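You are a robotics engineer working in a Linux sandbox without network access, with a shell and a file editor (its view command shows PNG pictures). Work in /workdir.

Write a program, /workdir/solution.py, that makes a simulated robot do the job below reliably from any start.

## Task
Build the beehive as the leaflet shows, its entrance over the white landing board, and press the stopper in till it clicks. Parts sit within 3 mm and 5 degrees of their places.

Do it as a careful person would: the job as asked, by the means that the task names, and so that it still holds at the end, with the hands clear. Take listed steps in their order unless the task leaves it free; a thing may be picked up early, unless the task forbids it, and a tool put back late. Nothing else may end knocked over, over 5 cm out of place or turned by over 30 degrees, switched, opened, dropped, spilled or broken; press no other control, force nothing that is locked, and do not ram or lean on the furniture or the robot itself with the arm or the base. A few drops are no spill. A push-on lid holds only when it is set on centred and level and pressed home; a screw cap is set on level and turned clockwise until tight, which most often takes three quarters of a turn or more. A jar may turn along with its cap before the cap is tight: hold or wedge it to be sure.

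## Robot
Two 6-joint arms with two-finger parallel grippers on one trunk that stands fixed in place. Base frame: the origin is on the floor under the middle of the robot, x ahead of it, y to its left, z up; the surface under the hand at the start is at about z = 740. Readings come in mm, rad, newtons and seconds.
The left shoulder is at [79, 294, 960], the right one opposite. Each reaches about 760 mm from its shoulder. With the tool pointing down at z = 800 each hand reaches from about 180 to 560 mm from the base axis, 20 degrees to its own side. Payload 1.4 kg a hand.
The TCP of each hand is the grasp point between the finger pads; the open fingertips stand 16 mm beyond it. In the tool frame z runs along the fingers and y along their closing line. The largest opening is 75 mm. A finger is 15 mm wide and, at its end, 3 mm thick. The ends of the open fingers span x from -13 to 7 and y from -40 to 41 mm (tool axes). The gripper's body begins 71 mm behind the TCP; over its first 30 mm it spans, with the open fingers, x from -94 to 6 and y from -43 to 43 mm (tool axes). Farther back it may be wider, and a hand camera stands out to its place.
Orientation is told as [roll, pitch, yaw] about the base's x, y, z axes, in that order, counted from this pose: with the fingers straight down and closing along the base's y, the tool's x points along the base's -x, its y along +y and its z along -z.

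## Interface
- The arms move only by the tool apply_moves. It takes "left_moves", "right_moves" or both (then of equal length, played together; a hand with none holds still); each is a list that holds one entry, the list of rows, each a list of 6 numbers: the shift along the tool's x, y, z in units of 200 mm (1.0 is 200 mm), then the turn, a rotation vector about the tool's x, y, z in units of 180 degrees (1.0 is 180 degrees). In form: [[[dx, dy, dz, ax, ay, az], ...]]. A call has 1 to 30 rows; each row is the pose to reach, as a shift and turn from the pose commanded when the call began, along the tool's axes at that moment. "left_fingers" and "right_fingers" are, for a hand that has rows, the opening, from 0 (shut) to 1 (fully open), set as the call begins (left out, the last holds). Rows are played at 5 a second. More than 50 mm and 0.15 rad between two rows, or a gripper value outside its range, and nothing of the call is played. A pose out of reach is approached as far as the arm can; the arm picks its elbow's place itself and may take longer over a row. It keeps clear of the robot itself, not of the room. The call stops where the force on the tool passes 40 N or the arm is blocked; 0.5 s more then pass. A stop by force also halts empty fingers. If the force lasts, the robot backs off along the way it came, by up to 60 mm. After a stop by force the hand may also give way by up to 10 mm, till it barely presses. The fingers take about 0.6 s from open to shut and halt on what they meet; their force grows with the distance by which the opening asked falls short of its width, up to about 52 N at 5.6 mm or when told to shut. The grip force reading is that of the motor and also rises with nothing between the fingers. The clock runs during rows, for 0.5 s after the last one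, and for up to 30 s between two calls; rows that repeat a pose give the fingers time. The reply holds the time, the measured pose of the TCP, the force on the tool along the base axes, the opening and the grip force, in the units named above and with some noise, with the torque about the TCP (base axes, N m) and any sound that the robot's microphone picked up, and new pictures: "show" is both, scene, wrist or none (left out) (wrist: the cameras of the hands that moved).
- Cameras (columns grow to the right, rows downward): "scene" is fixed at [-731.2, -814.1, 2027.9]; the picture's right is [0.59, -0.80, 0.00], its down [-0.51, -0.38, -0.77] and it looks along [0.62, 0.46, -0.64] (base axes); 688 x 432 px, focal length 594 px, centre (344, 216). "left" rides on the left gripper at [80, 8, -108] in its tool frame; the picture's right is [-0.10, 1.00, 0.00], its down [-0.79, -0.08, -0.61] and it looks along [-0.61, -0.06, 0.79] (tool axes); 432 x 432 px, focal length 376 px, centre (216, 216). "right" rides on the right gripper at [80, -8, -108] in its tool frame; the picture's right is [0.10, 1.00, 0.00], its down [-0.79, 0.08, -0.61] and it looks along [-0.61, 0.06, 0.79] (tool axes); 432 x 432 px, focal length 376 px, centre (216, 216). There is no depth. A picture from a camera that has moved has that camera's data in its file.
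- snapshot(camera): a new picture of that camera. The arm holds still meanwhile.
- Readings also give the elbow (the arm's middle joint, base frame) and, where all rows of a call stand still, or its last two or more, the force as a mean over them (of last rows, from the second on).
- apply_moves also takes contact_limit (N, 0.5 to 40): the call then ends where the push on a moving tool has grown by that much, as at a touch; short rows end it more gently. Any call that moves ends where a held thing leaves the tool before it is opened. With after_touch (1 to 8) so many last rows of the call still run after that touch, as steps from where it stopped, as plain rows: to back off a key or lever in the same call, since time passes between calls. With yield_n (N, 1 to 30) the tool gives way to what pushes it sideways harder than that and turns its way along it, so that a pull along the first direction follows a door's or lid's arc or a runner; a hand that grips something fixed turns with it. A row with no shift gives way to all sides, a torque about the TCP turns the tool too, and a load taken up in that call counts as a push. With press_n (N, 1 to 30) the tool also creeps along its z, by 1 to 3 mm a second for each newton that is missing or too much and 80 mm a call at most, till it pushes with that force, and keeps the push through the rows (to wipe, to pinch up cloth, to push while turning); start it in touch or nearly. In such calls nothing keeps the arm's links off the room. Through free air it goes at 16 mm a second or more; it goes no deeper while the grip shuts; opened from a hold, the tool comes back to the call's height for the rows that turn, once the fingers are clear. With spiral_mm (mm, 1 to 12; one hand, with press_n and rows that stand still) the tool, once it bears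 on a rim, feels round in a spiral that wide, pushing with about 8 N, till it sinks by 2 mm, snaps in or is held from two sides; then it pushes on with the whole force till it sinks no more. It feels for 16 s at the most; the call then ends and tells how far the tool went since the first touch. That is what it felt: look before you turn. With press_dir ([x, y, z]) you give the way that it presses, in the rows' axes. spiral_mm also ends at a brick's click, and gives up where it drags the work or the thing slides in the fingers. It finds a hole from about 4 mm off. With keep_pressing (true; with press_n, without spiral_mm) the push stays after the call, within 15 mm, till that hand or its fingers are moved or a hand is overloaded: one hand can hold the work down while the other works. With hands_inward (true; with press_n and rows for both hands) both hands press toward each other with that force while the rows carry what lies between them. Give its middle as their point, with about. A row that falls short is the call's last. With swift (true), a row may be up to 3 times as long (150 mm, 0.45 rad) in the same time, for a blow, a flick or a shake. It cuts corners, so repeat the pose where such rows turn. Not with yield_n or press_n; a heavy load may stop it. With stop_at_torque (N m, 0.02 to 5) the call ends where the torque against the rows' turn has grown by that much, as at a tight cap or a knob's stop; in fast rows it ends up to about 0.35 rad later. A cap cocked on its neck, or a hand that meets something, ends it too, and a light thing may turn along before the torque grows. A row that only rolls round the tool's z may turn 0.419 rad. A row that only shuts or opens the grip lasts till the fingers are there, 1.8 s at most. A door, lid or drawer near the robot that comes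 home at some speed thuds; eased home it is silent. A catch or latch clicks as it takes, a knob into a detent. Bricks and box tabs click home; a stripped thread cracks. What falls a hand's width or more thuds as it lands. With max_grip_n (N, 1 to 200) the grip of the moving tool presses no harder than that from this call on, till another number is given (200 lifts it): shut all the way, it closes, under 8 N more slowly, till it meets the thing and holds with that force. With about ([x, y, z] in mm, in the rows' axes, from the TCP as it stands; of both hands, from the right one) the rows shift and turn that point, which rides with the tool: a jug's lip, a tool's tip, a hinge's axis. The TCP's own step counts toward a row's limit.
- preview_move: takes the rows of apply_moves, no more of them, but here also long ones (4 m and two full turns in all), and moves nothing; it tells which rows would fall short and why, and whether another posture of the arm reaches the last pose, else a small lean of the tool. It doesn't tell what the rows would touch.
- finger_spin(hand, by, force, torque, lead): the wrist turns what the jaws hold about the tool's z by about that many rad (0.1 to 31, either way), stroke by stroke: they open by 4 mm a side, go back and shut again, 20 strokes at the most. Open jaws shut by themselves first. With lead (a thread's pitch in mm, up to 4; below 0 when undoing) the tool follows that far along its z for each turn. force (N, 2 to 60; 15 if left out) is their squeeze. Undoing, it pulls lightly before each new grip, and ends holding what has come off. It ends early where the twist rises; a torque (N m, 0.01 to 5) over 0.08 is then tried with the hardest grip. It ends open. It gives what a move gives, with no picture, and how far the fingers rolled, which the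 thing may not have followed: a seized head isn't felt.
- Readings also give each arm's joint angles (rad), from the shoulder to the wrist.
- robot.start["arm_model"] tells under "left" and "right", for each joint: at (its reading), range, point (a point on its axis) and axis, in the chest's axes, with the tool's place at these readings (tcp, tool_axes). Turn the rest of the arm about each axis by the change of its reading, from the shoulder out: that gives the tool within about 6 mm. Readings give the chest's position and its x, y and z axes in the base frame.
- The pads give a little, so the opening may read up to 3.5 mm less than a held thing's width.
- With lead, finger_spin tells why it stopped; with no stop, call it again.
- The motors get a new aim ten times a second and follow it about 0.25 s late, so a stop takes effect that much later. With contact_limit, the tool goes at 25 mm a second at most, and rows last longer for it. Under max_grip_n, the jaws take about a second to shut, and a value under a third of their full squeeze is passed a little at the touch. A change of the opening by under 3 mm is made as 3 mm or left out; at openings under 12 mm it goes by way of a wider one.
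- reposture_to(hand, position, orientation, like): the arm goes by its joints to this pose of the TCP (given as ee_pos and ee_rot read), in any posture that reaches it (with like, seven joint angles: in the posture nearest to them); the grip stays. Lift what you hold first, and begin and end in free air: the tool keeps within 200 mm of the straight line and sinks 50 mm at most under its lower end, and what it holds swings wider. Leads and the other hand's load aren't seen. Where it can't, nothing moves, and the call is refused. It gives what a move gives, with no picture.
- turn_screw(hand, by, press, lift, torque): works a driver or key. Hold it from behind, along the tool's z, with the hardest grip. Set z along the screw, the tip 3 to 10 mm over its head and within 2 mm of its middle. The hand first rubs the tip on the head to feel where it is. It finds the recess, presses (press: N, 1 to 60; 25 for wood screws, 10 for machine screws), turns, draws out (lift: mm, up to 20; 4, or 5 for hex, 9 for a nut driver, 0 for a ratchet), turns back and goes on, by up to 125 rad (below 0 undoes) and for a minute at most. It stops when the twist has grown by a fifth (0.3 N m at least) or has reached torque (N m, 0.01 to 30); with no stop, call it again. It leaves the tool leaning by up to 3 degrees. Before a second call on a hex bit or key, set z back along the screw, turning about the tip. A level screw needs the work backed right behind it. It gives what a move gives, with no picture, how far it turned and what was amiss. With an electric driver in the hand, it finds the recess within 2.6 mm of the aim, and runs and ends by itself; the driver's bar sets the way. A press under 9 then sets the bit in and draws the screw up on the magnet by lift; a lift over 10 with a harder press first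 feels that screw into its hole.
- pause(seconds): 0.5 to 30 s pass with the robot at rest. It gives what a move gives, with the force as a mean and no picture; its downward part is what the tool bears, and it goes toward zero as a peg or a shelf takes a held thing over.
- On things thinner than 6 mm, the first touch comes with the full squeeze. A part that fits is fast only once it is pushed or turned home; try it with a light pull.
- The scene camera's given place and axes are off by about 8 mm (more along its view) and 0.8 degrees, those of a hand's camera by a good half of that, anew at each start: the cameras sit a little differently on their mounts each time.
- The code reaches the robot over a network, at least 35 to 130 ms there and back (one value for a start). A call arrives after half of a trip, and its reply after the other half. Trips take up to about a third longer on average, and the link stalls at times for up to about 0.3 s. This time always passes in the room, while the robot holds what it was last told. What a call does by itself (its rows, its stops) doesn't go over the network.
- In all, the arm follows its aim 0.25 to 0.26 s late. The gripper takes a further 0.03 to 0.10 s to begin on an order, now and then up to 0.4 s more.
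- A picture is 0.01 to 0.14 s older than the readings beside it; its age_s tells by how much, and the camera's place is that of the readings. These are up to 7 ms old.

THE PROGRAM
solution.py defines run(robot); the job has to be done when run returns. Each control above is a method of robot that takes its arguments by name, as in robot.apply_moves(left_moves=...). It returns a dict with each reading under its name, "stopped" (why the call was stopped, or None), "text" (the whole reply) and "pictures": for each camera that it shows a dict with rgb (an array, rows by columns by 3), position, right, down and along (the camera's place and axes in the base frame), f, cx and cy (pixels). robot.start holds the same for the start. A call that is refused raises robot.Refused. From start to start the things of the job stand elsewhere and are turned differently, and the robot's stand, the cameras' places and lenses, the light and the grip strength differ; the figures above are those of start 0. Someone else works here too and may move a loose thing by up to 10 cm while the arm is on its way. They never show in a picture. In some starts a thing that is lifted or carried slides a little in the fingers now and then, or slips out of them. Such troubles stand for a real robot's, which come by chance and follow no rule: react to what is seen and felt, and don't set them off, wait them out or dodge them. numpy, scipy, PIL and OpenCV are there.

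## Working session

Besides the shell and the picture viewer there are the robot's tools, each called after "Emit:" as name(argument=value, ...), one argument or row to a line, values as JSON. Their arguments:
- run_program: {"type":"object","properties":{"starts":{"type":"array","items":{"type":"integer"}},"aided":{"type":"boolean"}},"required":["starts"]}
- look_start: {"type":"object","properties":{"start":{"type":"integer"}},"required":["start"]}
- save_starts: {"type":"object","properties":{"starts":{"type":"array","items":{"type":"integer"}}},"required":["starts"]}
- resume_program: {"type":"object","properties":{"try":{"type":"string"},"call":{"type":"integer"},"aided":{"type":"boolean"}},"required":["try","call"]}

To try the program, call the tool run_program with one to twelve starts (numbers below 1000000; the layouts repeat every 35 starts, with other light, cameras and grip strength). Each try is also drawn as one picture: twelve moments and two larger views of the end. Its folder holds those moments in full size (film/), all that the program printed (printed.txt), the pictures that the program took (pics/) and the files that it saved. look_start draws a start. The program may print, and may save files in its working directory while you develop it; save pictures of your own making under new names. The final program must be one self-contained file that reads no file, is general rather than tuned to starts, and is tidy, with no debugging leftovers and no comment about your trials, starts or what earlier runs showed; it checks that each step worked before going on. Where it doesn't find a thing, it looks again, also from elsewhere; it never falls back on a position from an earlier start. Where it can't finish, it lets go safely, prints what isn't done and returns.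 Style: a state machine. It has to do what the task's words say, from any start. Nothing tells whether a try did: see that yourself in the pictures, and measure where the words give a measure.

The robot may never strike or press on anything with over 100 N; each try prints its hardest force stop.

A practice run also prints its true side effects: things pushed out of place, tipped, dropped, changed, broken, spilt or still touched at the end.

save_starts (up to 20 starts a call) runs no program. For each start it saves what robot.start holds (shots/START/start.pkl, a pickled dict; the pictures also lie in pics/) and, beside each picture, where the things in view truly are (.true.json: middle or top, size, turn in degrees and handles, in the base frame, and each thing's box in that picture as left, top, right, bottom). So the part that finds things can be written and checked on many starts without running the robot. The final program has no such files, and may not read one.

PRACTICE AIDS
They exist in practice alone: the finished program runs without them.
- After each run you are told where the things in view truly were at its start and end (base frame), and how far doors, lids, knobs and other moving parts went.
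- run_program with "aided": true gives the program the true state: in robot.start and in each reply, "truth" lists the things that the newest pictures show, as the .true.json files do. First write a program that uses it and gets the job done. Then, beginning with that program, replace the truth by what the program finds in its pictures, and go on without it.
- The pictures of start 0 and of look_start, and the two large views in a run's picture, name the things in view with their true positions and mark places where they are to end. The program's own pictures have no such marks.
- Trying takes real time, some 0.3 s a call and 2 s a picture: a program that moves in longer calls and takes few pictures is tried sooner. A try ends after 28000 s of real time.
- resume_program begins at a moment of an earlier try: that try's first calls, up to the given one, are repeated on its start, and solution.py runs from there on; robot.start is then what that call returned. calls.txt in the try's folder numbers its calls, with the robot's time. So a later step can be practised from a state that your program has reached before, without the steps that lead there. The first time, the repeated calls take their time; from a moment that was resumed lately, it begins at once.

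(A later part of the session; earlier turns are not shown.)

```bash
cd /workdir/dev/src; cat c_belief.py d_arm.py
```

```text
# ---------------------------------------------------------------- estimation

WORLD = None


class Belief:
    """A Kalman filter over bodies that hang on one another and on the arms."""

    def __init__(self):
        self.cov = np.zeros((0, 0))
        self.members = []

    def enrol(self, member, spread):
        first = len(self.cov)
        self.cov = block_diag(self.cov, np.diag(np.square(spread)))
        self.members.append(member)
        return slice(first, len(self.cov))

    def relative(self, frame, body):
        """How errors of the state show in a body's pose as seen from another."""
        twists = np.zeros((6, len(self.cov)))
        for member, sign in ((body, 1), (frame, -1)):
            while member is not None:
                twists[:, member.slot] += sign * member.twists()
                member = member.parent
        return adjoint(inv(body.pose)) @ twists

    def doubt(self, frame, body):
        slope = self.relative(frame, body)
        return slope @ self.cov @ slope.T

    def absorb(self, frame, body, seen, info, pull):
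        """Take in a body's pose as seen from a frame, with the normal equations of its fit."""
        total = np.zeros(len(self.cov))
        for _ in range(3):
            slope = self.relative(frame, body)
            gap = as_step(inv(body.pose) @ (seen if frame is WORLD else frame.pose @ seen))
            gain = self.cov @ slope.T @ inv(np.eye(6) + info @ slope @ self.cov @ slope.T)
            step = gain @ (info @ (gap + slope @ total) + pull) - total
            for member in self.members:
                member.nudge(step[member.slot])
            total += step
        self.cov -= gain @ info @ slope @ self.cov
        self.cov = (self.cov + self.cov.T) / 2

    def rehang(self, body, parent):
        """Let a body ride on another parent, keeping what is known of it."""
        change = np.eye(len(self.cov))
        change[body.slot] = self.relative(parent, body)
        self.cov = change @ self.cov @ change.T
        body.local = body.pose if parent is None else inv(parent.pose) @ body.pose
        body.parent = parent

    def reframe(self, body, offset):
        """Move a body's frame by an exact offset."""
        change = np.eye(len(self.cov))
        change[body.slot, body.slot] = adjoint(inv(offset))
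        self.cov = change @ self.cov @ change.T
        body.local = body.local @ offset

    def loosen(self, body, spread, frame=None):
        """Add doubt to a body's pose: of steps of a frame fixed to it, or else along the base's axes."""
        slope = adjoint(inv(body.pose) @ (shift(body.pose[:3, 3]) if frame is None else frame))
        self.cov[body.slot, body.slot] += slope @ np.diag(np.square(spread)) @ slope.T

    def restart(self, body, pose, spread):
        """Forget what was known of a body and put it at a pose."""
        self.cov[body.slot] = self.cov[:, body.slot] = 0
        body.parent, body.local = WORLD, pose
        self.loosen(body, spread)

    def fade(self, states, kept, spread):
        """Let some states partly forget their value."""
        self.cov[states] *= kept
        self.cov[:, states] *= kept
        self.cov[states, states] += (1 - kept ** 2) * np.diag(np.square(spread))


class Body:
    """A rigid thing whose pose is estimated relative to a parent."""

    def __init__(self, belief, parent, local, spread):
        self.parent, self.local = parent, local
        self.slot = belief.enrol(self, spread)

    @property
    def pose(self):
        return self.local if self.parent is None else self.parent.pose @ self.local

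    def twists(self):
        return adjoint(self.pose)

    def nudge(self, step):
        self.local = self.local @ as_pose(step)


# ---------------------------------------------------------------- arms

FULL_OPENING = 75.0
STAND_SAG, STAND_SPREAD = -0.008, [20, 4, 6, 0.006, 0.006, 0]
OFFSET_SPREAD = [0.008, 0.006, 0.008, 0.05, 0.028, 0.035]
FLEX, FLEX_SPREAD = [0, 0.0005, 0.0035, 0.018, 0.04, 0], [0, 0.0008, 0.0015, 0.005, 0.03, 0]
PLAY_SPREAD = [0.0015, 0.0012, 0.001, 0.001, 0.001, 0.002]
DRIFT_SPREAD = [0.0012, 0.001, 0.0015, 0.0025, 0.0025, 0.0025]
STIFFNESS = np.array([80, 80, 80, 10, 10, 10]) * 1e3
FRICTION = np.array([0.005, 0.004, 0.011, 0.010, 0.009, 0.008])
FRICTION_PER_LOAD = np.array([0, 0.001, 0, 0, 0, 0])
SLACK = np.array([0, -0.003, -0.003, -0.001, 0, 0])
SWAY = np.array([1, 1, -1, 1, 1, -1])
ROW_SHIFT, ROW_TURN, MOST_ROWS = 44.0, 0.135, 28


def camera_pose(shot):
    pose = shift(shot["position"])
    pose[:3, :3] = Rotation.from_matrix(np.c_[shot["right"], shot["down"], shot["along"]]).as_matrix()
    return pose


class Arm:
    """One arm: where it truly is, and how to move its soft, sticking joints exactly."""

    def __init__(self, robot, side, belief):
        self.robot, self.side, self.belief = robot, side, belief
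        self.hand = 1 if side == "left" else -1
        self.root = shift([60, 300 * self.hand, 960])
        self.parent = Body(belief, None, self.root @ turn(Y, STAND_SAG), STAND_SPREAD)
        self.errors = np.outer([0, 1, 0, 0], FLEX)
        self.slot = belief.enrol(self, OFFSET_SPREAD + FLEX_SPREAD + PLAY_SPREAD + DRIFT_SPREAD)
        self.motors = None
        self.sense = np.zeros(6)
        self.slack = SLACK.copy()
        self.load = None
        self.clicked = False
        self.read(robot.start)
        self.aim = self.motors.copy()
        self.command = chain(self.root, self.aim)[-1]
        mount = inv(self.command) @ camera_pose(robot.start["pictures"][side])
        self.camera = Body(belief, self, mount, [4, 4, 4.5, 0.007, 0.007, 0.007])
        belief.absorb(WORLD, self, self.command, np.diag([1 / 9, 1 / 36, 1 / 9, 0, 0, 0]), np.zeros(6))

    def read(self, reply):
        """Take the joint angles from a reply, sharpened by its reading of the tool's pose."""
        angle, flip = reply[self.side + "_joint angles"], -self.hand
        motors = np.array([flip * angle[0], angle[1], angle[3] - np.pi / 2, angle[4] - np.pi / 2,
                           -flip * (angle[5] - np.pi / 2), -flip * angle[6]])
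        tool = shift(reply[self.side + "_ee_pos"])
        tool[:3, :3] = Rotation.from_euler("xyz", reply[self.side + "_ee_rot"]).as_matrix() @ DOWN[:3, :3]
        frames = chain(self.root, motors)
        weight = np.array([0.006] * 3 + [1.0] * 3)
        slope = weight[:, None] * adjoint(inv(frames[-1])) @ joint_twists(frames)
        motors += np.linalg.solve(slope.T @ slope + np.eye(6), slope.T @ (weight * as_step(inv(frames[-1]) @ tool)))
        self.reply, self.opening = reply, max(reply[self.side + "_grip_width"], 0.0)
        self.clicked |= any(sound in str(reply.get("heard")) for sound in ("click", "snap"))
        self.arrive(motors)

    def arrive(self, motors):
        if self.motors is not None:
            kept = np.exp(-0.03 - norm(motors - self.motors) / 0.8)
            self.errors[3] *= kept
            self.belief.fade(slice(self.slot.stop - 6, self.slot.stop), kept, DRIFT_SPREAD)
        self.motors = motors
        self.causes = np.array([np.ones(6), self.torques(motors), self.sense, np.ones(6)])
        self.nudge(np.zeros(24))

    def nudge(self, step):
        self.errors += step.reshape(4, 6)
        self.joints = self.motors + (self.errors * self.causes).sum(0)
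        self.frames = chain(self.parent.pose, self.joints)
        self.pose = self.frames[-1]

    def twists(self):
        return (joint_twists(self.frames)[:, None] * self.causes).reshape(6, 24)

    def to_motors(self, joints):
        """The readings at which the joints truly have these angles."""
        offset, flex, play, drift = self.errors
        return joints - offset - flex * self.torques(joints) - play * self.sense - drift

    def solve(self, tool):
        return solve_joints(self.parent.pose, tool)

    def margin(self, joints):
        return np.minimum(joint_margin(joints), joint_margin(joints - self.errors[0]))

    def within_limits(self, joints):
        return np.clip(joints, JOINT_LOW + 0.025 + self.errors[0], JOINT_HIGH - 0.025 + self.errors[0])

    def payload(self):
        if self.load is None:
            return ()
        return ((6, self.load.kind.mass, carry(self.load.local, self.load.shape.bounds()).mean(0)),)

    def torques(self, joints):
        return gravity_torques(joints, LINK_MASSES + self.payload())

    def friction(self, motors):
        return FRICTION + FRICTION_PER_LOAD * np.abs(self.torques(motors))

    def lead(self, motors):
        """How far the aims have to lie off for the soft joints to rest at these angles."""
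        return self.slack - 1e3 * gravity_torques(motors, self.payload()) / STIFFNESS

    def effort(self, aims):
        """The steps between aims, as shares of the longest row."""
        poses = chain(self.root, aims)[-1]
        steps = as_step(inv(poses[:-1]) @ poses[1:])
        return np.maximum(norm(steps[:, :3], axis=1) / ROW_SHIFT, norm(steps[:, 3:], axis=1) / ROW_TURN)

    def play(self, aims, opening=None, show=False, **options):
        """Send joint aims, one row each. Tells whether they were played to the end."""
        corners = np.vstack([self.aim, aims])
        pieces = np.ceil(self.effort(corners) - 0.07).clip(1).astype(int)
        poses = chain(self.root, np.vstack([np.linspace(a, b, count + 1)[1:]
                                            for a, b, count in zip(corners, corners[1:], pieces)]))[-1]
        if opening is not None:
            options[self.side + "_fingers"] = float(np.clip(opening / FULL_OPENING, 0, 1))
        while len(poses):
            rows = as_step(inv(self.command) @ poses[:MOST_ROWS]) / np.repeat([200, np.pi], 3)
            count = int(np.argmax(np.r_[norm(rows[:, 3:], axis=1) > 0.8, True]))
            options[self.side + "_moves"] = [rows[:count].tolist()]
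            try:
                self.read(self.robot.apply_moves(show="wrist" if show and count == len(poses) else "none", **options))
            except self.robot.Refused:
                self.aim = solve_joints(self.root, self.command)
                return False
            self.command, poses = poses[count - 1], poses[count:]
            if self.reply["stopped"] or "out of reach" in self.reply["text"]:
                self.resume()
                return False
        self.aim = aims[-1]
        return True

    def resume(self):
        """After a call that was cut short, the command lies about where the arm stands."""
        self.aim, self.sense, self.slack = self.motors.copy(), np.zeros(6), SLACK.copy()
        self.command = chain(self.root, self.aim)[-1]

    def follow(self, path, pace=1.0, **options):
        """Move along a close-spaced path of true joint angles, leading each joint by its friction."""
        motors = self.to_motors(np.asarray(path))
        senses = []
        for step in np.diff(motors, axis=0, prepend=[self.motors]):
            self.sense = np.clip(self.sense + step / 0.003, -1, 1)
            senses.append(self.sense)
        aims = np.vstack([self.aim, motors + self.lead(motors) + self.friction(motors) * senses])
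        clock = np.r_[0, np.cumsum(self.effort(aims) / pace + 1e-6)]
        speed = np.minimum(np.arange(1, int(clock[-1]) + 3) / 2, 1)
        speed = np.minimum(speed, speed[::-1])
        times = np.cumsum(speed) / speed.sum() * clock[-1]
        return self.play(np.array([np.interp(times, clock, aim) for aim in aims.T]).T, **options)

    def give(self, joints, force):
        """How far the aims have to lie off for the fingertips to push with a force."""
        frames = chain(self.root, joints)
        twists = joint_twists(frames)
        return force @ (twists[:3] + np.cross(twists[3:].T, (frames[-1] @ shift(PAD))[:3, 3]).T) / STIFFNESS

    def sway(self, path, strengths, pushes=np.zeros(3), **options):
        """Follow a short path, pushing with given forces, each joint rocked so that none sticks."""
        motors = self.to_motors(np.asarray(path))
        motors = motors + self.give(self.joints, pushes)
        rocking = np.outer(np.asarray(strengths) * (-1) ** np.arange(len(strengths)), SWAY) * self.friction(motors)
        self.sense = np.zeros(6)
        return self.play(motors + self.lead(motors) + rocking, **options)

    def settle(self, joints, **options):
        """Come to rest exactly at true joint angles close by."""
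        done = self.sway([joints] * 9, [2.0, 2.0, 1.7, 1.5, 1.3, 1.1, 0.9, 0.6, 0], **options)
        if done:
            miss = np.clip(self.to_motors(joints) - self.motors, -0.025, 0.025)
            self.slack += 0.8 * miss - 0.55 * np.clip(miss, -0.6 * FRICTION, 0.6 * FRICTION)
        return done

    def rest(self):
        """Aim where the arm stands, so that a stop of the other arm leaves its command as it is."""
        self.play([self.motors])

    def set_fingers(self, opening, **options):
        return self.play([self.aim] * 5, opening=opening, **options)
```

```bash
cd /workdir/dev/src; cat e_vision.py
```

```text
# ---------------------------------------------------------------- vision

# Colours against the table's: middle and spread of the logarithms of red / green,
# green / blue and brightness.
COLOURS = {
    "yellow": ((0.08, 0.65, 0.1), (0.2, 0.3, 0.9)),
    "green": ((-0.62, 0.17, -0.5), (0.28, 0.25, 1.2)),
    "blue": ((-0.55, -0.72, -0.4), (0.3, 0.3, 1.2)),
    "red": ((0.87, -0.13, -0.3), (0.28, 0.22, 1.0)),
    "orange": ((0.4, 0.66, -0.4), (0.22, 0.34, 0.9)),
    "brown": ((0.3, 0.05, -0.7), (0.15, 0.2, 0.8)),
    "dark": ((0.15, -0.08, -1.1), (0.13, 0.19, 0.8)),
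    "pale": ((0.11, 0.14, -0.1), (0.095, 0.11, 0.55)),
    "white": ((-0.18, -0.32, 0.2), (0.16, 0.17, 0.45)),
}


def log_colour(rgb):
    red, green, blue = np.moveaxis(np.log(rgb + 8.0), -1, 0)
    return np.stack([red - green, green - blue, np.maximum(np.maximum(red, green), blue)], -1)


def contrast(change):
    """The size of relative changes in red, green and blue; those of hue count double."""
    grey = change.mean(-1, keepdims=True)
    return np.sqrt(grey[..., 0] ** 2 + 4 * ((change - grey) ** 2).sum(-1))


def as_grain(along):
    """The grain that edges of these directions leave in a picture."""
    return np.c_[along[:, Y] ** 2 - along[:, X] ** 2, -2 * along[:, X] * along[:, Y]]


@dataclass
class Sighting:
    """A shape fitted to a picture: its pose before the camera, and the fit's normal equations."""
    pose: np.ndarray
    quality: float = 0.0
    count: int = 0
    info: np.ndarray = None
    pull: np.ndarray = None


class Picture:
    """A hand camera's picture, and the fitting of shapes to it. Poses are in the camera's frame."""

    def __init__(self, shot):
        self.rgb = cv2.GaussianBlur(shot["rgb"].astype(np.float32), (0, 0), 0.7)
        self.focal, self.centre = shot["f"], np.array([shot["cx"], shot["cy"]]) - 0.5
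        self.size = np.array(self.rgb.shape[1::-1])
        self.blocked = np.zeros(self.rgb.shape[:2], bool)
        self.tint = log_colour(cv2.GaussianBlur(self.rgb, (0, 0), 0.8))

    def grain(self):
        """The direction of the edge at each pixel, as the cosine and sine of twice its angle."""
        dx, dy = (cv2.Sobel(np.log(self.rgb + 12), -1, k, 1 - k) / 4 for k in (1, 0))
        field = np.stack([contrast(dx) ** 2 - contrast(dy) ** 2,
                          (contrast(dx + dy) ** 2 - contrast(dx - dy) ** 2) / 2], -1)
        field /= norm(field, axis=-1, keepdims=True) + 0.1 ** 2
        return cv2.GaussianBlur(field * ~self.blocked[..., None], (0, 0), 1.5)

    def paint(self, colour, table):
        """How well each pixel agrees with a colour, from 0 to 1."""
        middle, spread = COLOURS[colour]
        tint = self.tint - table
        if colour == "pale":
            bare = np.float32((norm(tint[..., :2], axis=-1) < 0.15) & ~self.blocked)[..., None]
            near = cv2.blur(np.dstack([tint * bare, bare]), (121, 121))
            tint = cv2.GaussianBlur(np.float32(tint - near[..., :3] / (near[..., 3:] + 0.1)), (0, 0), 2)
        return np.float32(np.exp(-0.7 * (((tint - middle) / spread) ** 2).sum(-1) ** 2))

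    def stands_out(self, spot, pose):
        """Evidence, for or against, that the first of three points differs from the other two."""
        pixels = self.project(carry(pose, spot))
        centre, *beside = np.log(self.sample(self.rgb, pixels[None])[0] + 12)
        size = abs(np.linalg.det(pixels[1:] - pixels[0])) / 2
        return np.clip(contrast(centre - beside).min() - 0.27, -0.2, 0.2) * 5 * np.clip(size / 120 - 0.2, 0, 1)

    def project(self, points):
        return points[..., :2] / np.maximum(points[..., 2:], 1) * self.focal + self.centre

    def rays(self, pixels):
        return np.concatenate([(pixels - self.centre) / self.focal, np.ones(pixels.shape[:-1] + (1,))], -1)

    def sample(self, image, pixels):
        return cv2.remap(image, pixels.astype(np.float32), None, cv2.INTER_LINEAR, borderMode=cv2.BORDER_REPLICATE)

    def silhouette(self, solids, pose, corner=(0, 0), size=None):
        """How much of each pixel convex solids cover."""
        cover = np.zeros(tuple(self.size if size is None else size)[::-1], np.uint8)
        for solid in solids:
            points = carry(pose, solid)
            if points[:, Z].min() > 5:
                pixels = np.clip(self.project(points) - corner, -4000, 4000)
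                cv2.fillConvexPoly(cover, cv2.convexHull(np.int32(pixels * 16)), 255, cv2.LINE_8, 4)
        return cover.astype(np.float32) / 255

    def block(self, solids, pose, border):
        disc = cv2.getStructuringElement(cv2.MORPH_ELLIPSE, (2 * border + 1,) * 2)
        self.blocked |= cv2.dilate(self.silhouette(solids, pose), disc) > 0

    def shows(self, points, others):
        """Which points lie in the picture with nothing known in front of them."""
        pixels = self.project(points)
        shown = (points[:, Z] > 15) & (pixels > 3).all(1) & (pixels < self.size - 4).all(1)
        shown[shown] = ~self.blocked[tuple(np.int32(pixels[shown] + 0.5).T[::-1])]
        for shape, pose in others:
            if shown.any():
                back = inv(pose)
                shown[shown] = ~shape.hides(back[:3, 3], carry(back, points[shown]), -0.4)
        return shown

    def outline(self, shape, pose, others=None):
        """A shape's edge points that face the camera; with others, only those in plain view."""
        eye = inv(pose)[:3, 3]
        points, tangents, edges = shape.outline(eye)
        keep = ~shape.hides(eye, points, 0.25)
        if others is not None:
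            keep[keep] = self.shows(carry(pose, points[keep]), others)
        points, pixels = points[keep], self.project(carry(pose, points[keep]))
        along = unit(self.project(carry(pose, points + 0.1 * tangents[keep])) - pixels)
        return points, pixels, along, edges[keep]

    def find_edges(self, pixels, along, blur):
        """For each expected edge point, the likeliest edge across from it and how strong that is."""
        across = along[:, ::-1] * [-1, 1]
        offsets = np.arange(-np.ceil(2.5 * blur) - 1.5, np.ceil(2.5 * blur) + 1.6, 0.5)
        scan = pixels[:, None] + offsets[:, None] * across[:, None]
        profile = np.mean([self.sample(self.rgb, scan + k * along[:, None]) for k in (-1.5, 0, 1.5)], axis=0) + 12
        rise, level, offsets = profile[:, 4:] - profile[:, :-4], (profile[:, 4:] + profile[:, :-4]) / 2, offsets[2:-2]
        strength = contrast(rise / level)
        inner, rows = strength[:, 1:-1], np.arange(len(pixels))
        merit = ((inner >= strength[:, :-2]) & (inner > strength[:, 2:])) * inner / (inner + 0.15)
        merit *= np.exp(-0.5 * (offsets[1:-1] / blur) ** 2)
        best = merit.argmax(1) + 1
        weight = np.clip((strength[rows, best] - 0.03) / 0.15, 0, 1) * (merit.max(1) > 0)
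        hue = rise[rows, best] / level[rows, best]
        slope = (rise * ((4 * hue - 11 / 3 * hue.mean(1, keepdims=True)) / level[rows, best])[:, None]).sum(2)
        for _ in range(2):
            best = np.clip(best + np.argmax([slope[rows, best + k] for k in (-1, 0, 1)], 0) - 1, 1, len(offsets) - 2)
        a, b, c = (slope[rows, best + k] for k in (-1, 0, 1))
        offset = offsets[best] + 0.5 * np.clip(0.5 * (a - c) / np.minimum(a - 2 * b + c, -1e-9), -1, 1)
        return pixels + offset[:, None] * across, across, weight

    def slopes(self, pose, points, across):
        """How points move across the picture as their pose changes."""
        seen = carry(pose, points)
        slope = np.c_[across, -(across * seen[:, :2]).sum(1) / seen[:, Z]] * self.focal / seen[:, Z:] @ pose[:3, :3]
        return np.c_[slope, np.cross(points, slope)]

    def fit(self, shape, pose, doubt, others=(), widest=8):
        """Draw a shape onto the picture's edges, starting from a pose with the given covariance."""
        start, prior = inv(pose), inv(doubt)
        for blur in [b for b in (8, 6, 4, 3, 2, 1.5, 1.2) if b <= widest]:
            points, pixels, along, edges = self.outline(shape, pose, others)
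            if len(points) < 10:
                return Sighting(pose)
            found, across, strength = self.find_edges(pixels, along, blur)
            for _ in range(3):
                miss = ((found - self.project(carry(pose, points))) * across).sum(1)
                slope, noise = self.slopes(pose, points, across), max(blur / 2, 0.7)
                weight = strength / (1 + (miss / noise) ** 2) ** 2
                bias = 0.2 ** 2 + (0.25 * self.focal / carry(pose, points)[:, Z]) ** 2
                weight /= 0.5 * noise ** 2 + bias * np.bincount(edges, weight)[edges]
                info, pull = slope.T @ (weight[:, None] * slope), slope.T @ (weight * miss)
                step = np.linalg.solve(info + prior, pull - prior @ as_step(start @ pose))
                pose = pose @ as_pose(step)
        quality = (strength * np.exp(-0.5 * miss ** 2 / (0.5 + 1.5 * bias))).mean()
        return Sighting(pose, quality, len(points), info, pull - info @ step)

    def match(self, shape, pose, reach, paint=None):
        """The shift in the picture that best lays a shape on like edges and on its paint."""
        _, pixels, along, _ = self.outline(shape, pose)
        inside = (pixels > -reach).all(1) & (pixels < self.size + reach).all(1)
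        if inside.sum() < 10:
            return np.zeros(2), -1.0
        pixels, along = np.int32(np.round(pixels[inside])), along[inside]
        corner, size = pixels.min(0), np.ptp(pixels, axis=0) + 1
        stencil = np.zeros((size[1], size[0], 3), np.float32)
        stencil[tuple((pixels - corner).T[::-1])] = np.c_[as_grain(along), np.zeros(len(along))] / len(along)
        layers = np.dstack([self.grain, np.zeros_like(self.blocked) if paint is None else 2 * paint - 1])
        layers = np.float32(layers * ~self.blocked[..., None])
        if paint is not None:
            cover = self.silhouette(shape.hulls, pose, corner, size)
            stencil[..., 2] = 0.5 * cover / (cover.sum() + 1)
        window = cv2.warpAffine(layers, np.c_[np.eye(2), reach - corner], tuple(map(int, size + 2 * reach)))
        _, score, _, best = cv2.minMaxLoc(cv2.matchTemplate(window, stencil, cv2.TM_CCORR))
        return np.array(best) - reach, score

    def rank(self, shape, pose, trials):
        """How well a shape lies on like edges in each of many poses near a given one."""
        points, _, along, _ = self.outline(shape, pose)
        grain = cv2.remap(self.grain, np.float32(self.project(carry(trials, points))), None, cv2.INTER_LINEAR)
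        return (grain * as_grain(along)).sum((1, 2))

    def shifted(self, pose, point, doubt, change):
        """The likeliest pose in which a point lies so many pixels aside and, if given, so much deeper."""
        def seen(step):
            place = carry(pose @ as_pose(step), point[None])[0]
            return np.r_[self.project(place), place[Z]][:len(change)]

        step = np.zeros(6)
        wanted = seen(step) + change
        for _ in range(2):
            slope = np.array([seen(step + 1e-4 * axis) - seen(step) for axis in np.eye(6)]).T / 1e-4
            step = doubt @ slope.T @ np.linalg.solve(slope @ doubt @ slope.T + 0.1 * np.eye(len(change)),
                                                     wanted - seen(step) + slope @ step)
        return pose @ as_pose(step)


def find_fingertips(pictures, count):
    """The tips of the dark fingers, from pictures with the same opening and differing backgrounds."""
    light = np.max([picture.rgb.max(2) for picture in pictures], axis=0)
    _, labels = cv2.connectedComponents(cv2.morphologyEx(np.uint8(light < 105), cv2.MORPH_OPEN, np.ones((3, 3))))
    hand = np.isin(labels, labels[-120:]) & (labels > 0)
    hand[-1] = True
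    tips = []
    for columns in np.array_split(np.arange(hand.shape[1]), count):
        rows, at = np.nonzero(hand[:, columns])
        top = rows < rows.min() + 5
        tips.append([columns[at[top]].mean(), rows.min() - 0.5])
    return np.array(tips)
```

```bash
cd /workdir/dev/src; cat f_scene.py
```

```text
# ---------------------------------------------------------------- the scene

ON_TABLE = np.array([15, 15, 0.15, 0.001, 0.001, 0.15])
FIT_FREEDOM = np.diag(np.square([1, 1, 1, 0.015, 0.015, 0.015]))
GOOD_FIT, SURPRISE = 0.5, 30.0
# How a part may slide between the pads: steps of the tool's frame there.
SLIDE_SPREAD = np.array([3, 0.2, 4, 0.005, 0.12, 0.005])
SLIDES = np.array([(x, 0, z, 0, pitch, 0) for x in range(-8, 9) for z in range(-5, 13)
                   for pitch in rad(np.arange(-24, 25, 1.5))])


class Verdict(enum.Enum):
    """What a picture tells of a thing."""
    SEEN = enum.auto()
    HIDDEN = enum.auto()        # too little of it is in view
    AMISS = enum.auto()         # the little that is in view doesn't fit
    GONE = enum.auto()


class Thing(Body):
    """A thing of the scene. It lies on the table, rides in a hand or sits in the hive."""

    def __init__(self, belief, kind):
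        super().__init__(belief, None, np.eye(4), np.zeros(6))
        self.kind, self.shape = kind, kind.shape
        self.known = False
        self.votes = np.zeros(4)

    def toppled(self):
        return self.kind.core is not None and lean(self.pose) > 0.6

    def facing_known(self):
        """Whether its marks have told its quarter turns apart."""
        return not self.kind.spots or self.votes[0] - self.votes[1::self.kind.turns].max() > 1.2


class View(Picture):
    """The newest picture of an arm's camera, with the state of the arm at that moment."""

    def __init__(self, arm):
        super().__init__(arm.reply["pictures"][arm.side])
        self.arm, self.camera = arm, arm.camera
        self.motors, self.sense, self.opening = arm.motors, arm.sense, arm.opening
        self.verdicts = {}

    def recall(self):
        self.arm.sense = self.sense
        self.arm.arrive(self.motors)

    def before(self, pose):
        return inv(self.camera.pose) @ pose

    def on_level(self, pixels, height):
        """Where the rays through pixels meet a level plane."""
        pose = self.camera.pose
        rays = self.rays(pixels) @ pose[:3, :3].T
        return pose[:3, 3] + rays * (height - pose[Z, 3]) / np.minimum(rays[..., Z:], -0.01)

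    def agreement(self, shape, pose, paint, free):
        """How much more of its paint lies on a shape than round it."""
        cover = self.silhouette(shape.hulls, pose)
        inner, outer = cover * free, (cv2.dilate(cover, np.ones((15, 15))) - cv2.dilate(cover, np.ones((5, 5)))) * free
        return (paint * inner).sum() / (inner.sum() + 20) - (paint * outer).sum() / (outer.sum() + 20)


class Scene:
    """What is known of the things on the table, kept up to date from the hands' pictures."""

    def __init__(self, robot):
        self.belief = Belief()
        self.arms = [Arm(robot, side, self.belief) for side in ("left", "right")]
        self.things = [Thing(self.belief, kind) for kind in (
            FLOOR, NEST, BROOD, HONEY, ROOF, LEAFLET, JAR, JAR, HOLDER, DIVIDER, SPOUT, CUP, CUP, STOPPER)]
        self.floor, self.large, self.leaflet, self.small = (
            self.things[0], self.things[:5], self.things[5], self.things[6:])
        self.scout = Body(self.belief, WORLD, np.eye(4), np.zeros(6))
        self.table_tint = {}

    def known(self):
        return [thing for thing in self.things if thing.known]

    def hive(self):
        return [thing for thing in self.things if thing is self.floor or isinstance(thing.parent, Thing)]

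    def other(self, arm):
        return self.arms[arm is self.arms[0]]

    def calibrate(self, arm, views):
        """Learn the table's colour in an arm's camera, and where the fingertips lie before it."""
        self.table_tint[arm] = np.median([view.tint[:150] for view in views], axis=(0, 1, 2))
        for sides in ((-1, 1), (0,)):
            alike = [view for view in views if (view.opening > 30) == (len(sides) == 2)]
            half = np.mean([view.opening for view in alike]) / 2 + FINGERTIP[Y]
            tips = np.array([(FINGERTIP[X], side * half, FINGERTIP[Z]) for side in sides])
            pixels, pose = find_fingertips(alike, len(sides)), inv(arm.camera.local)
            miss = (pixels - alike[0].project(carry(pose, tips))).ravel()
            slope = alike[0].slopes(pose, np.repeat(tips, 2, axis=0), np.tile(np.eye(2), (len(sides), 1)))
            doubt = slope @ self.belief.doubt(arm.camera, arm) @ slope.T + 4 * np.eye(len(miss))
            if miss @ np.linalg.solve(doubt, miss) < SURPRISE:
                self.belief.absorb(arm.camera, arm, pose, slope.T @ slope / 2, slope.T @ miss / 2)

    def observe(self, arm, wanted=()):
        """Study the picture that an arm has just taken, and search it for the wanted things."""
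        view = View(arm)
        self.mask_hands(view)
        things = [thing for thing in self.things if thing is not self.leaflet and (thing.known or thing in wanted)]
        self.study(view, things)
        return view.verdicts

    def mask_hands(self, view):
        other = self.other(view.arm)
        view.block(hand_solids(view.opening), inv(view.camera.local), 4)
        centres, radii = arm_spheres(other.frames)
        view.block([centre + cuboid([-radius] * 3, [radius] * 3) for centre, radius in zip(centres, radii)],
                   view.before(np.eye(4)), 2)
        view.block(hand_solids(other.opening), view.before(other.pose), 6)

    def occluders(self, view, thing):
        poses = [(other.shape, view.before(other.pose)) for other in self.known() if other is not thing]
        return ([(shape, pose) for shape, pose in poses if norm(pose[:2, 3]) < pose[Z, 3] + 2 * shape.radius()]
                + [(TRUNK, view.before(np.eye(4)))])

    def uncovered(self, view, thing):
        """The pixels that no hand and no other known thing covers."""
        cover = np.float32(view.blocked)
        for shape, pose in self.occluders(view, thing):
            cover += view.silhouette(shape.solids(), pose)
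        return cv2.dilate(cover, np.ones((3, 3))) == 0

    def study(self, view, things, strictness=0.0):
        """Update things from a view, and note in the view what it tells of each."""
        DEBUG > 1 and print('view', view.arm.side, view.arm.pose[:3, 3].round())
        for thing in sorted(things, key=lambda thing: (not thing.known, norm(view.before(thing.pose)[:3, 3]))):
            if view.verdicts.get(thing) is Verdict.SEEN:
                continue
            verdict = self.track(view, thing) if thing.known else Verdict.GONE
            if verdict is Verdict.GONE and thing.parent is WORLD and (thing is not self.floor or len(self.hive()) == 1):
                thing.known = False
                if self.discover(view, thing, strictness):
                    verdict = Verdict.SEEN
            if verdict is Verdict.SEEN:
                self.tell_facing(view, thing)
            view.verdicts[thing] = verdict

    def track(self, view, thing):
        """Measure a thing near its expected pose."""
        shape, pose, others = thing.shape, view.before(thing.pose), self.occluders(view, thing)
        points = view.outline(shape, pose, others)[0]
        if len(points) < 14:
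            return Verdict.HIDDEN
        if thing.parent is view.arm:
            return self.track_in_hand(view, thing, others)
        doubt = self.belief.doubt(view.camera, thing)
        slope = view.slopes(pose, np.repeat(points, 2, axis=0), np.tile(np.eye(2), (len(points), 1)))
        blur = np.sqrt(((slope @ doubt) * slope).sum(1).mean())
        share = len(points) / len(view.outline(shape, pose)[0])
        distance = carry(pose, points)[:, Z].mean()
        vague = blur * distance / view.focal > 3
        if share < max(0.4 * vague, min((distance - 200) / 300, 0.6)):
            return Verdict.HIDDEN
        sighting = Sighting(pose)
        if blur < 6 or not vague:
            sighting = view.fit(shape, pose, 4 * doubt + FIT_FREEDOM, others, 2 + 2 * blur)
        if sighting.quality < GOOD_FIT + 0.15:
            paint = view.paint(thing.kind.colour, self.table_tint[view.arm])
            offset, _ = view.match(shape, pose, int(min(20 + 3 * blur, 120)), paint)
            moved = doubt + np.diag(np.square(ON_TABLE * [1, 1, 1, 1, 1, 0])) / 9 * (not vague)
            second = view.fit(shape, view.shifted(pose, points.mean(0), moved, offset), 4 * doubt + 9 * FIT_FREEDOM, others)
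            if (second.quality > sighting.quality + 0.08 and second.count > 0.6 * len(points)
                    and view.agreement(shape, second.pose, paint, self.uncovered(view, thing)) > 0.2):
                sighting = second
        DEBUG > 1 and print('   track', thing.kind.name, 'blur %.1f share %.2f q %.2f n %d' % (blur, share, sighting.quality, sighting.count), round(self.surprise(view, thing, sighting)) if sighting.count else '')
        if sighting.quality < GOOD_FIT:
            return Verdict.GONE if share > 0.45 and sighting.quality < 0.4 else Verdict.AMISS
        if self.surprise(view, thing, sighting) > SURPRISE:
            if share < 0.2 or sighting.quality < GOOD_FIT + 0.15:
                return Verdict.AMISS
            if norm(carry(sighting.pose, points) - carry(pose, points), axis=1).mean() > 3:
                self.unsettle(thing)
        self.believe(view, thing, sighting)
        return Verdict.SEEN

    def track_in_hand(self, view, thing, others):
        """Measure a held part, which may have slid between the pads."""
        shape, pose, pads = thing.shape, view.before(thing.pose), view.arm.pose @ shift(PAD)
        self.belief.loosen(thing, SLIDE_SPREAD / 12, pads)
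        doubt = 4 * self.belief.doubt(view.camera, thing) + FIT_FREEDOM
        sighting = view.fit(shape, pose, doubt, others, 3)
        slide = adjoint(inv(thing.pose) @ pads) * SLIDE_SPREAD
        trials = view.before(pads) @ shift(SLIDES[:, :3]) @ turn(Y, SLIDES[:, 4]) @ inv(pads) @ thing.pose
        ranks, sizes = view.rank(shape, pose, trials), SLIDES / SLIDE_SPREAD
        ranks *= 1 - 0.01 * (sizes ** 2).sum(1)
        needed = sighting.quality + 0.05
        for _ in range(5):
            best = ranks.argmax()
            ranks[norm(sizes - sizes[best], axis=1) < 0.6] = 0
            other = view.fit(shape, trials[best], doubt + slide @ slide.T, others, 2)
            if other.quality > needed and other.count > 0.6 * sighting.count:
                sighting, needed = other, other.quality
        DEBUG > 1 and print('   held', thing.kind.name, 'q %.2f n %d' % (sighting.quality, sighting.count), round(self.surprise(view, thing, sighting)) if sighting.count else '', as_step(inv(view.before(pads)) @ sighting.pose @ inv(thing.pose) @ pads) * D6)
        if sighting.quality < GOOD_FIT:
            return Verdict.AMISS
        if self.surprise(view, thing, sighting) > 12:
            self.belief.loosen(thing, SLIDE_SPREAD, pads)
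        self.believe(view, thing, sighting)
        return Verdict.SEEN

    def believe(self, view, thing, sighting):
        """Take in a sighting, the less the more it surprises."""
        trust = min(1, 12 / (self.surprise(view, thing, sighting) + 1))
        self.belief.absorb(view.camera, thing, sighting.pose, trust * sighting.info, trust * sighting.pull)

    def surprise(self, view, thing, sighting):
        """The squared distance, in standard deviations, between a sighting and what was expected."""
        prior = inv(self.belief.doubt(view.camera, thing) + 0.01 * FIT_FREEDOM)
        gap = as_step(inv(view.before(thing.pose)) @ sighting.pose)
        step = np.linalg.solve(prior + sighting.info, sighting.info @ gap + sighting.pull)
        return step @ prior @ step + (step - gap) @ sighting.info @ (step - gap)

    def unsettle(self, thing):
        """Allow for a thing having moved since it was last seen."""
        if thing.parent is WORLD:
            self.belief.loosen(thing, [8, 8, 0, 0, 0, 0.1])
        else:
            self.belief.loosen(thing, [2, 2, 2, 0.04, 0.04, 0.04])
        if isinstance(thing.parent, Thing):
            self.unsettle(self.floor)

    def take(self, arm, thing, grip):
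        """The fingers have shut on a thing: it rides with them, drawn flat between their pads."""
        self.belief.rehang(thing, arm)
        self.belief.loosen(thing, [1.0, 3.0, 1.0, 0.04, 0.02, 0.04], arm.pose @ shift(PAD))
        closing, pad = grip[:3, Y], grip[:3, 3]
        level = np.cross(closing, AXES[Z])
        slopes = np.array([np.r_[closing, np.cross(pad, closing)] / 0.6, np.r_[0, 0, 0, level] / 0.015,
                           np.r_[0, 0, 0, AXES[Z]] / 0.01 * bool(thing.kind.turns)])
        self.belief.absorb(arm, thing, inv(grip), slopes.T @ slopes, np.zeros(6))
        arm.load = thing

    def discover(self, view, thing, strictness):
        """Look for a thing anywhere in a view, beginning with the patches of its colour."""
        shape, middle = thing.shape, thing.shape.bounds().mean(0)
        free, others = self.uncovered(view, thing), self.occluders(view, thing)
        paint = view.paint(thing.kind.colour, self.table_tint[view.arm]) * free
        _, _, stats, centres = cv2.connectedComponentsWithStats(np.uint8(cv2.GaussianBlur(paint, (0, 0), 2.5) > 0.3))
        finds = []
        for patch in np.argsort(-stats[1:, cv2.CC_STAT_AREA])[:10] + 1:
            place = view.on_level(centres[patch], TABLE + middle[Z])
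            area = view.silhouette(shape.hulls, view.before(shift(place - middle))).sum() + 1
            if not (in_work_area(place) and 0.2 < stats[patch, cv2.CC_STAT_AREA] / area < 2.2):
                continue
            self.belief.restart(thing, shift(place - middle), ON_TABLE)
            for pose in self.likely_poses(view, thing, paint, int(0.5 * area ** 0.5) + 4):
                self.lay_down(view, thing, pose)
                doubt = self.belief.doubt(view.camera, thing)
                sighting = view.fit(shape, pose, doubt, others, 2.5 + area ** 0.5 / 30)
                if sighting.quality > 0.35:
                    sighting = view.fit(shape, sighting.pose, doubt, others, 4)
                share = sighting.count / (len(view.outline(shape, sighting.pose)[0]) + 1)
                agreement = view.agreement(shape, sighting.pose, paint, free)
                self.lay_down(view, thing, sighting.pose)
                DEBUG > 1 and print('     try', thing.kind.name, place.round(), 'q %.2f share %.2f agree %.2f' % (sighting.quality, share, agreement), round(self.surprise(view, thing, sighting)) if sighting.count else '')
                if (sighting.quality > 0.58 + strictness and share > 0.5 + strictness and agreement > 0.25
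                        and self.surprise(view, thing, sighting) < SURPRISE):
                    finds.append((sighting.quality + 0.3 * agreement, sighting))
        if not finds:
            return False
        sighting = max(finds, key=lambda find: find[0])[1]
        self.lay_down(view, thing, sighting.pose)
        self.belief.absorb(view.camera, thing, sighting.pose, sighting.info, sighting.pull)
        thing.known, thing.votes = True, np.zeros(4)
        return True

    def lay_down(self, view, thing, seen):
        """Start a thing afresh on the table, where it looks most like a pose before the camera."""
        middle = thing.shape.bounds().mean(0)
        place = view.on_level(view.project(carry(seen, middle[None])[0]), TABLE + middle[Z])
        self.belief.restart(thing, shift(place) @ turn(Z, heading(view.camera.pose @ seen)) @ shift(-middle), ON_TABLE)

    def likely_poses(self, view, thing, paint, reach):
        """The few turns and distances of a thing that match the picture best."""
        middle, turns, trials = thing.shape.bounds().mean(0), thing.kind.turns, []
        pose, doubt = view.before(thing.pose), self.belief.doubt(view.camera, thing)
        doubt[5], doubt[:, 5] = 0, 0
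        step = 2 * doubt[Z, Z] ** 0.5
        for deeper in (-step, 0, step) if step * reach > pose[Z, 3] else (0,):
            placed = view.shifted(pose, middle, doubt, [0, 0, deeper])
            for yaw in np.arange(0, 2 * np.pi / turns, rad(10)) if turns else [0.0]:
                spin = shift(middle) @ turn(Z, yaw) @ shift(-middle)
                trials.append((*view.match(thing.shape, placed @ spin, reach, paint), placed, spin))
        return [view.shifted(placed, middle, doubt, offset) @ spin
                for offset, _, placed, spin in sorted(trials, key=lambda trial: -trial[1])[:4]]

    def tell_facing(self, view, thing):
        """Weigh the quarter turns of a loose square thing by the marks in view."""
        if not thing.kind.spots or thing.parent is not WORLD:
            return
        others = self.occluders(view, thing)
        for quarter in range(4):
            pose = view.before(thing.pose @ turn(Z, quarter * np.pi / 2))
            for spot in thing.kind.spots:
                hidden = thing.shape.hides(inv(pose)[:3, 3], spot[1:], 0.5).any()
                if not hidden and view.shows(carry(pose, spot), others).all():
                    thing.votes[quarter] += view.stands_out(spot, pose)
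        DEBUG > 1 and print('   votes', thing.kind.name, thing.votes)
        quarter = int(thing.votes.argmax())
        self.belief.reframe(thing, turn(Z, quarter * np.pi / 2))
        thing.votes = np.roll(thing.votes, -quarter)

    def find_leaflet(self, views):
        """Find the line where the white sheet stands on the table."""
        rims = []
        for view in views:
            view.recall()
            white = view.paint(LEAFLET.colour, self.table_tint[view.arm]) * self.uncovered(view, self.leaflet) > 0.5
            white = cv2.morphologyEx(np.uint8(white), cv2.MORPH_OPEN, np.ones((3, 3)))
            rims += [view.on_level(rim[:, 0], TABLE)[:, :2]
                     for rim in cv2.findContours(white, cv2.RETR_EXTERNAL, cv2.CHAIN_APPROX_NONE)[0]
                     if cv2.contourArea(cv2.convexHull(rim)) > 4000]
        points = np.vstack(rims + [np.zeros((0, 2))])
        points = points[in_work_area(points)]
        trials = []
        for yaw in rad(np.arange(-135, -45, 0.5)) if len(points) else ():
            across, behind = (points @ turn(Z, yaw)[:2, :2]).T
            front = np.percentile(behind, 3)
            foot = across[abs(behind - front) < 5]
            trials.append((len(foot), turn(Z, yaw) @ shift([np.percentile(foot, [0.5, 99.5]).mean(), front, TABLE])))
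        if trials:
            pose = max(trials, key=lambda trial: trial[0])[1]
            self.belief.restart(self.leaflet, pose @ turn(X, -LEAFLET_LEAN), np.zeros(6))
            self.leaflet.known = True

    def digest_survey(self, views):
        """Work through the survey's pictures: large things first, as they show the arms' errors best."""
        for arm in self.arms:
            self.calibrate(arm, [view for view in views if view.arm is arm])
        for view in views:
            view.recall()
            self.mask_hands(view)
        for things, strictness in ((self.large, 0.15), (self.large, 0.0), (self.small, 0.15), (self.small, 0.0)):
            if things is self.small and not self.leaflet.known:
                self.find_leaflet(views)
            for view in views:
                view.recall()
                self.study(view, things, strictness)

DEBUG = False
```

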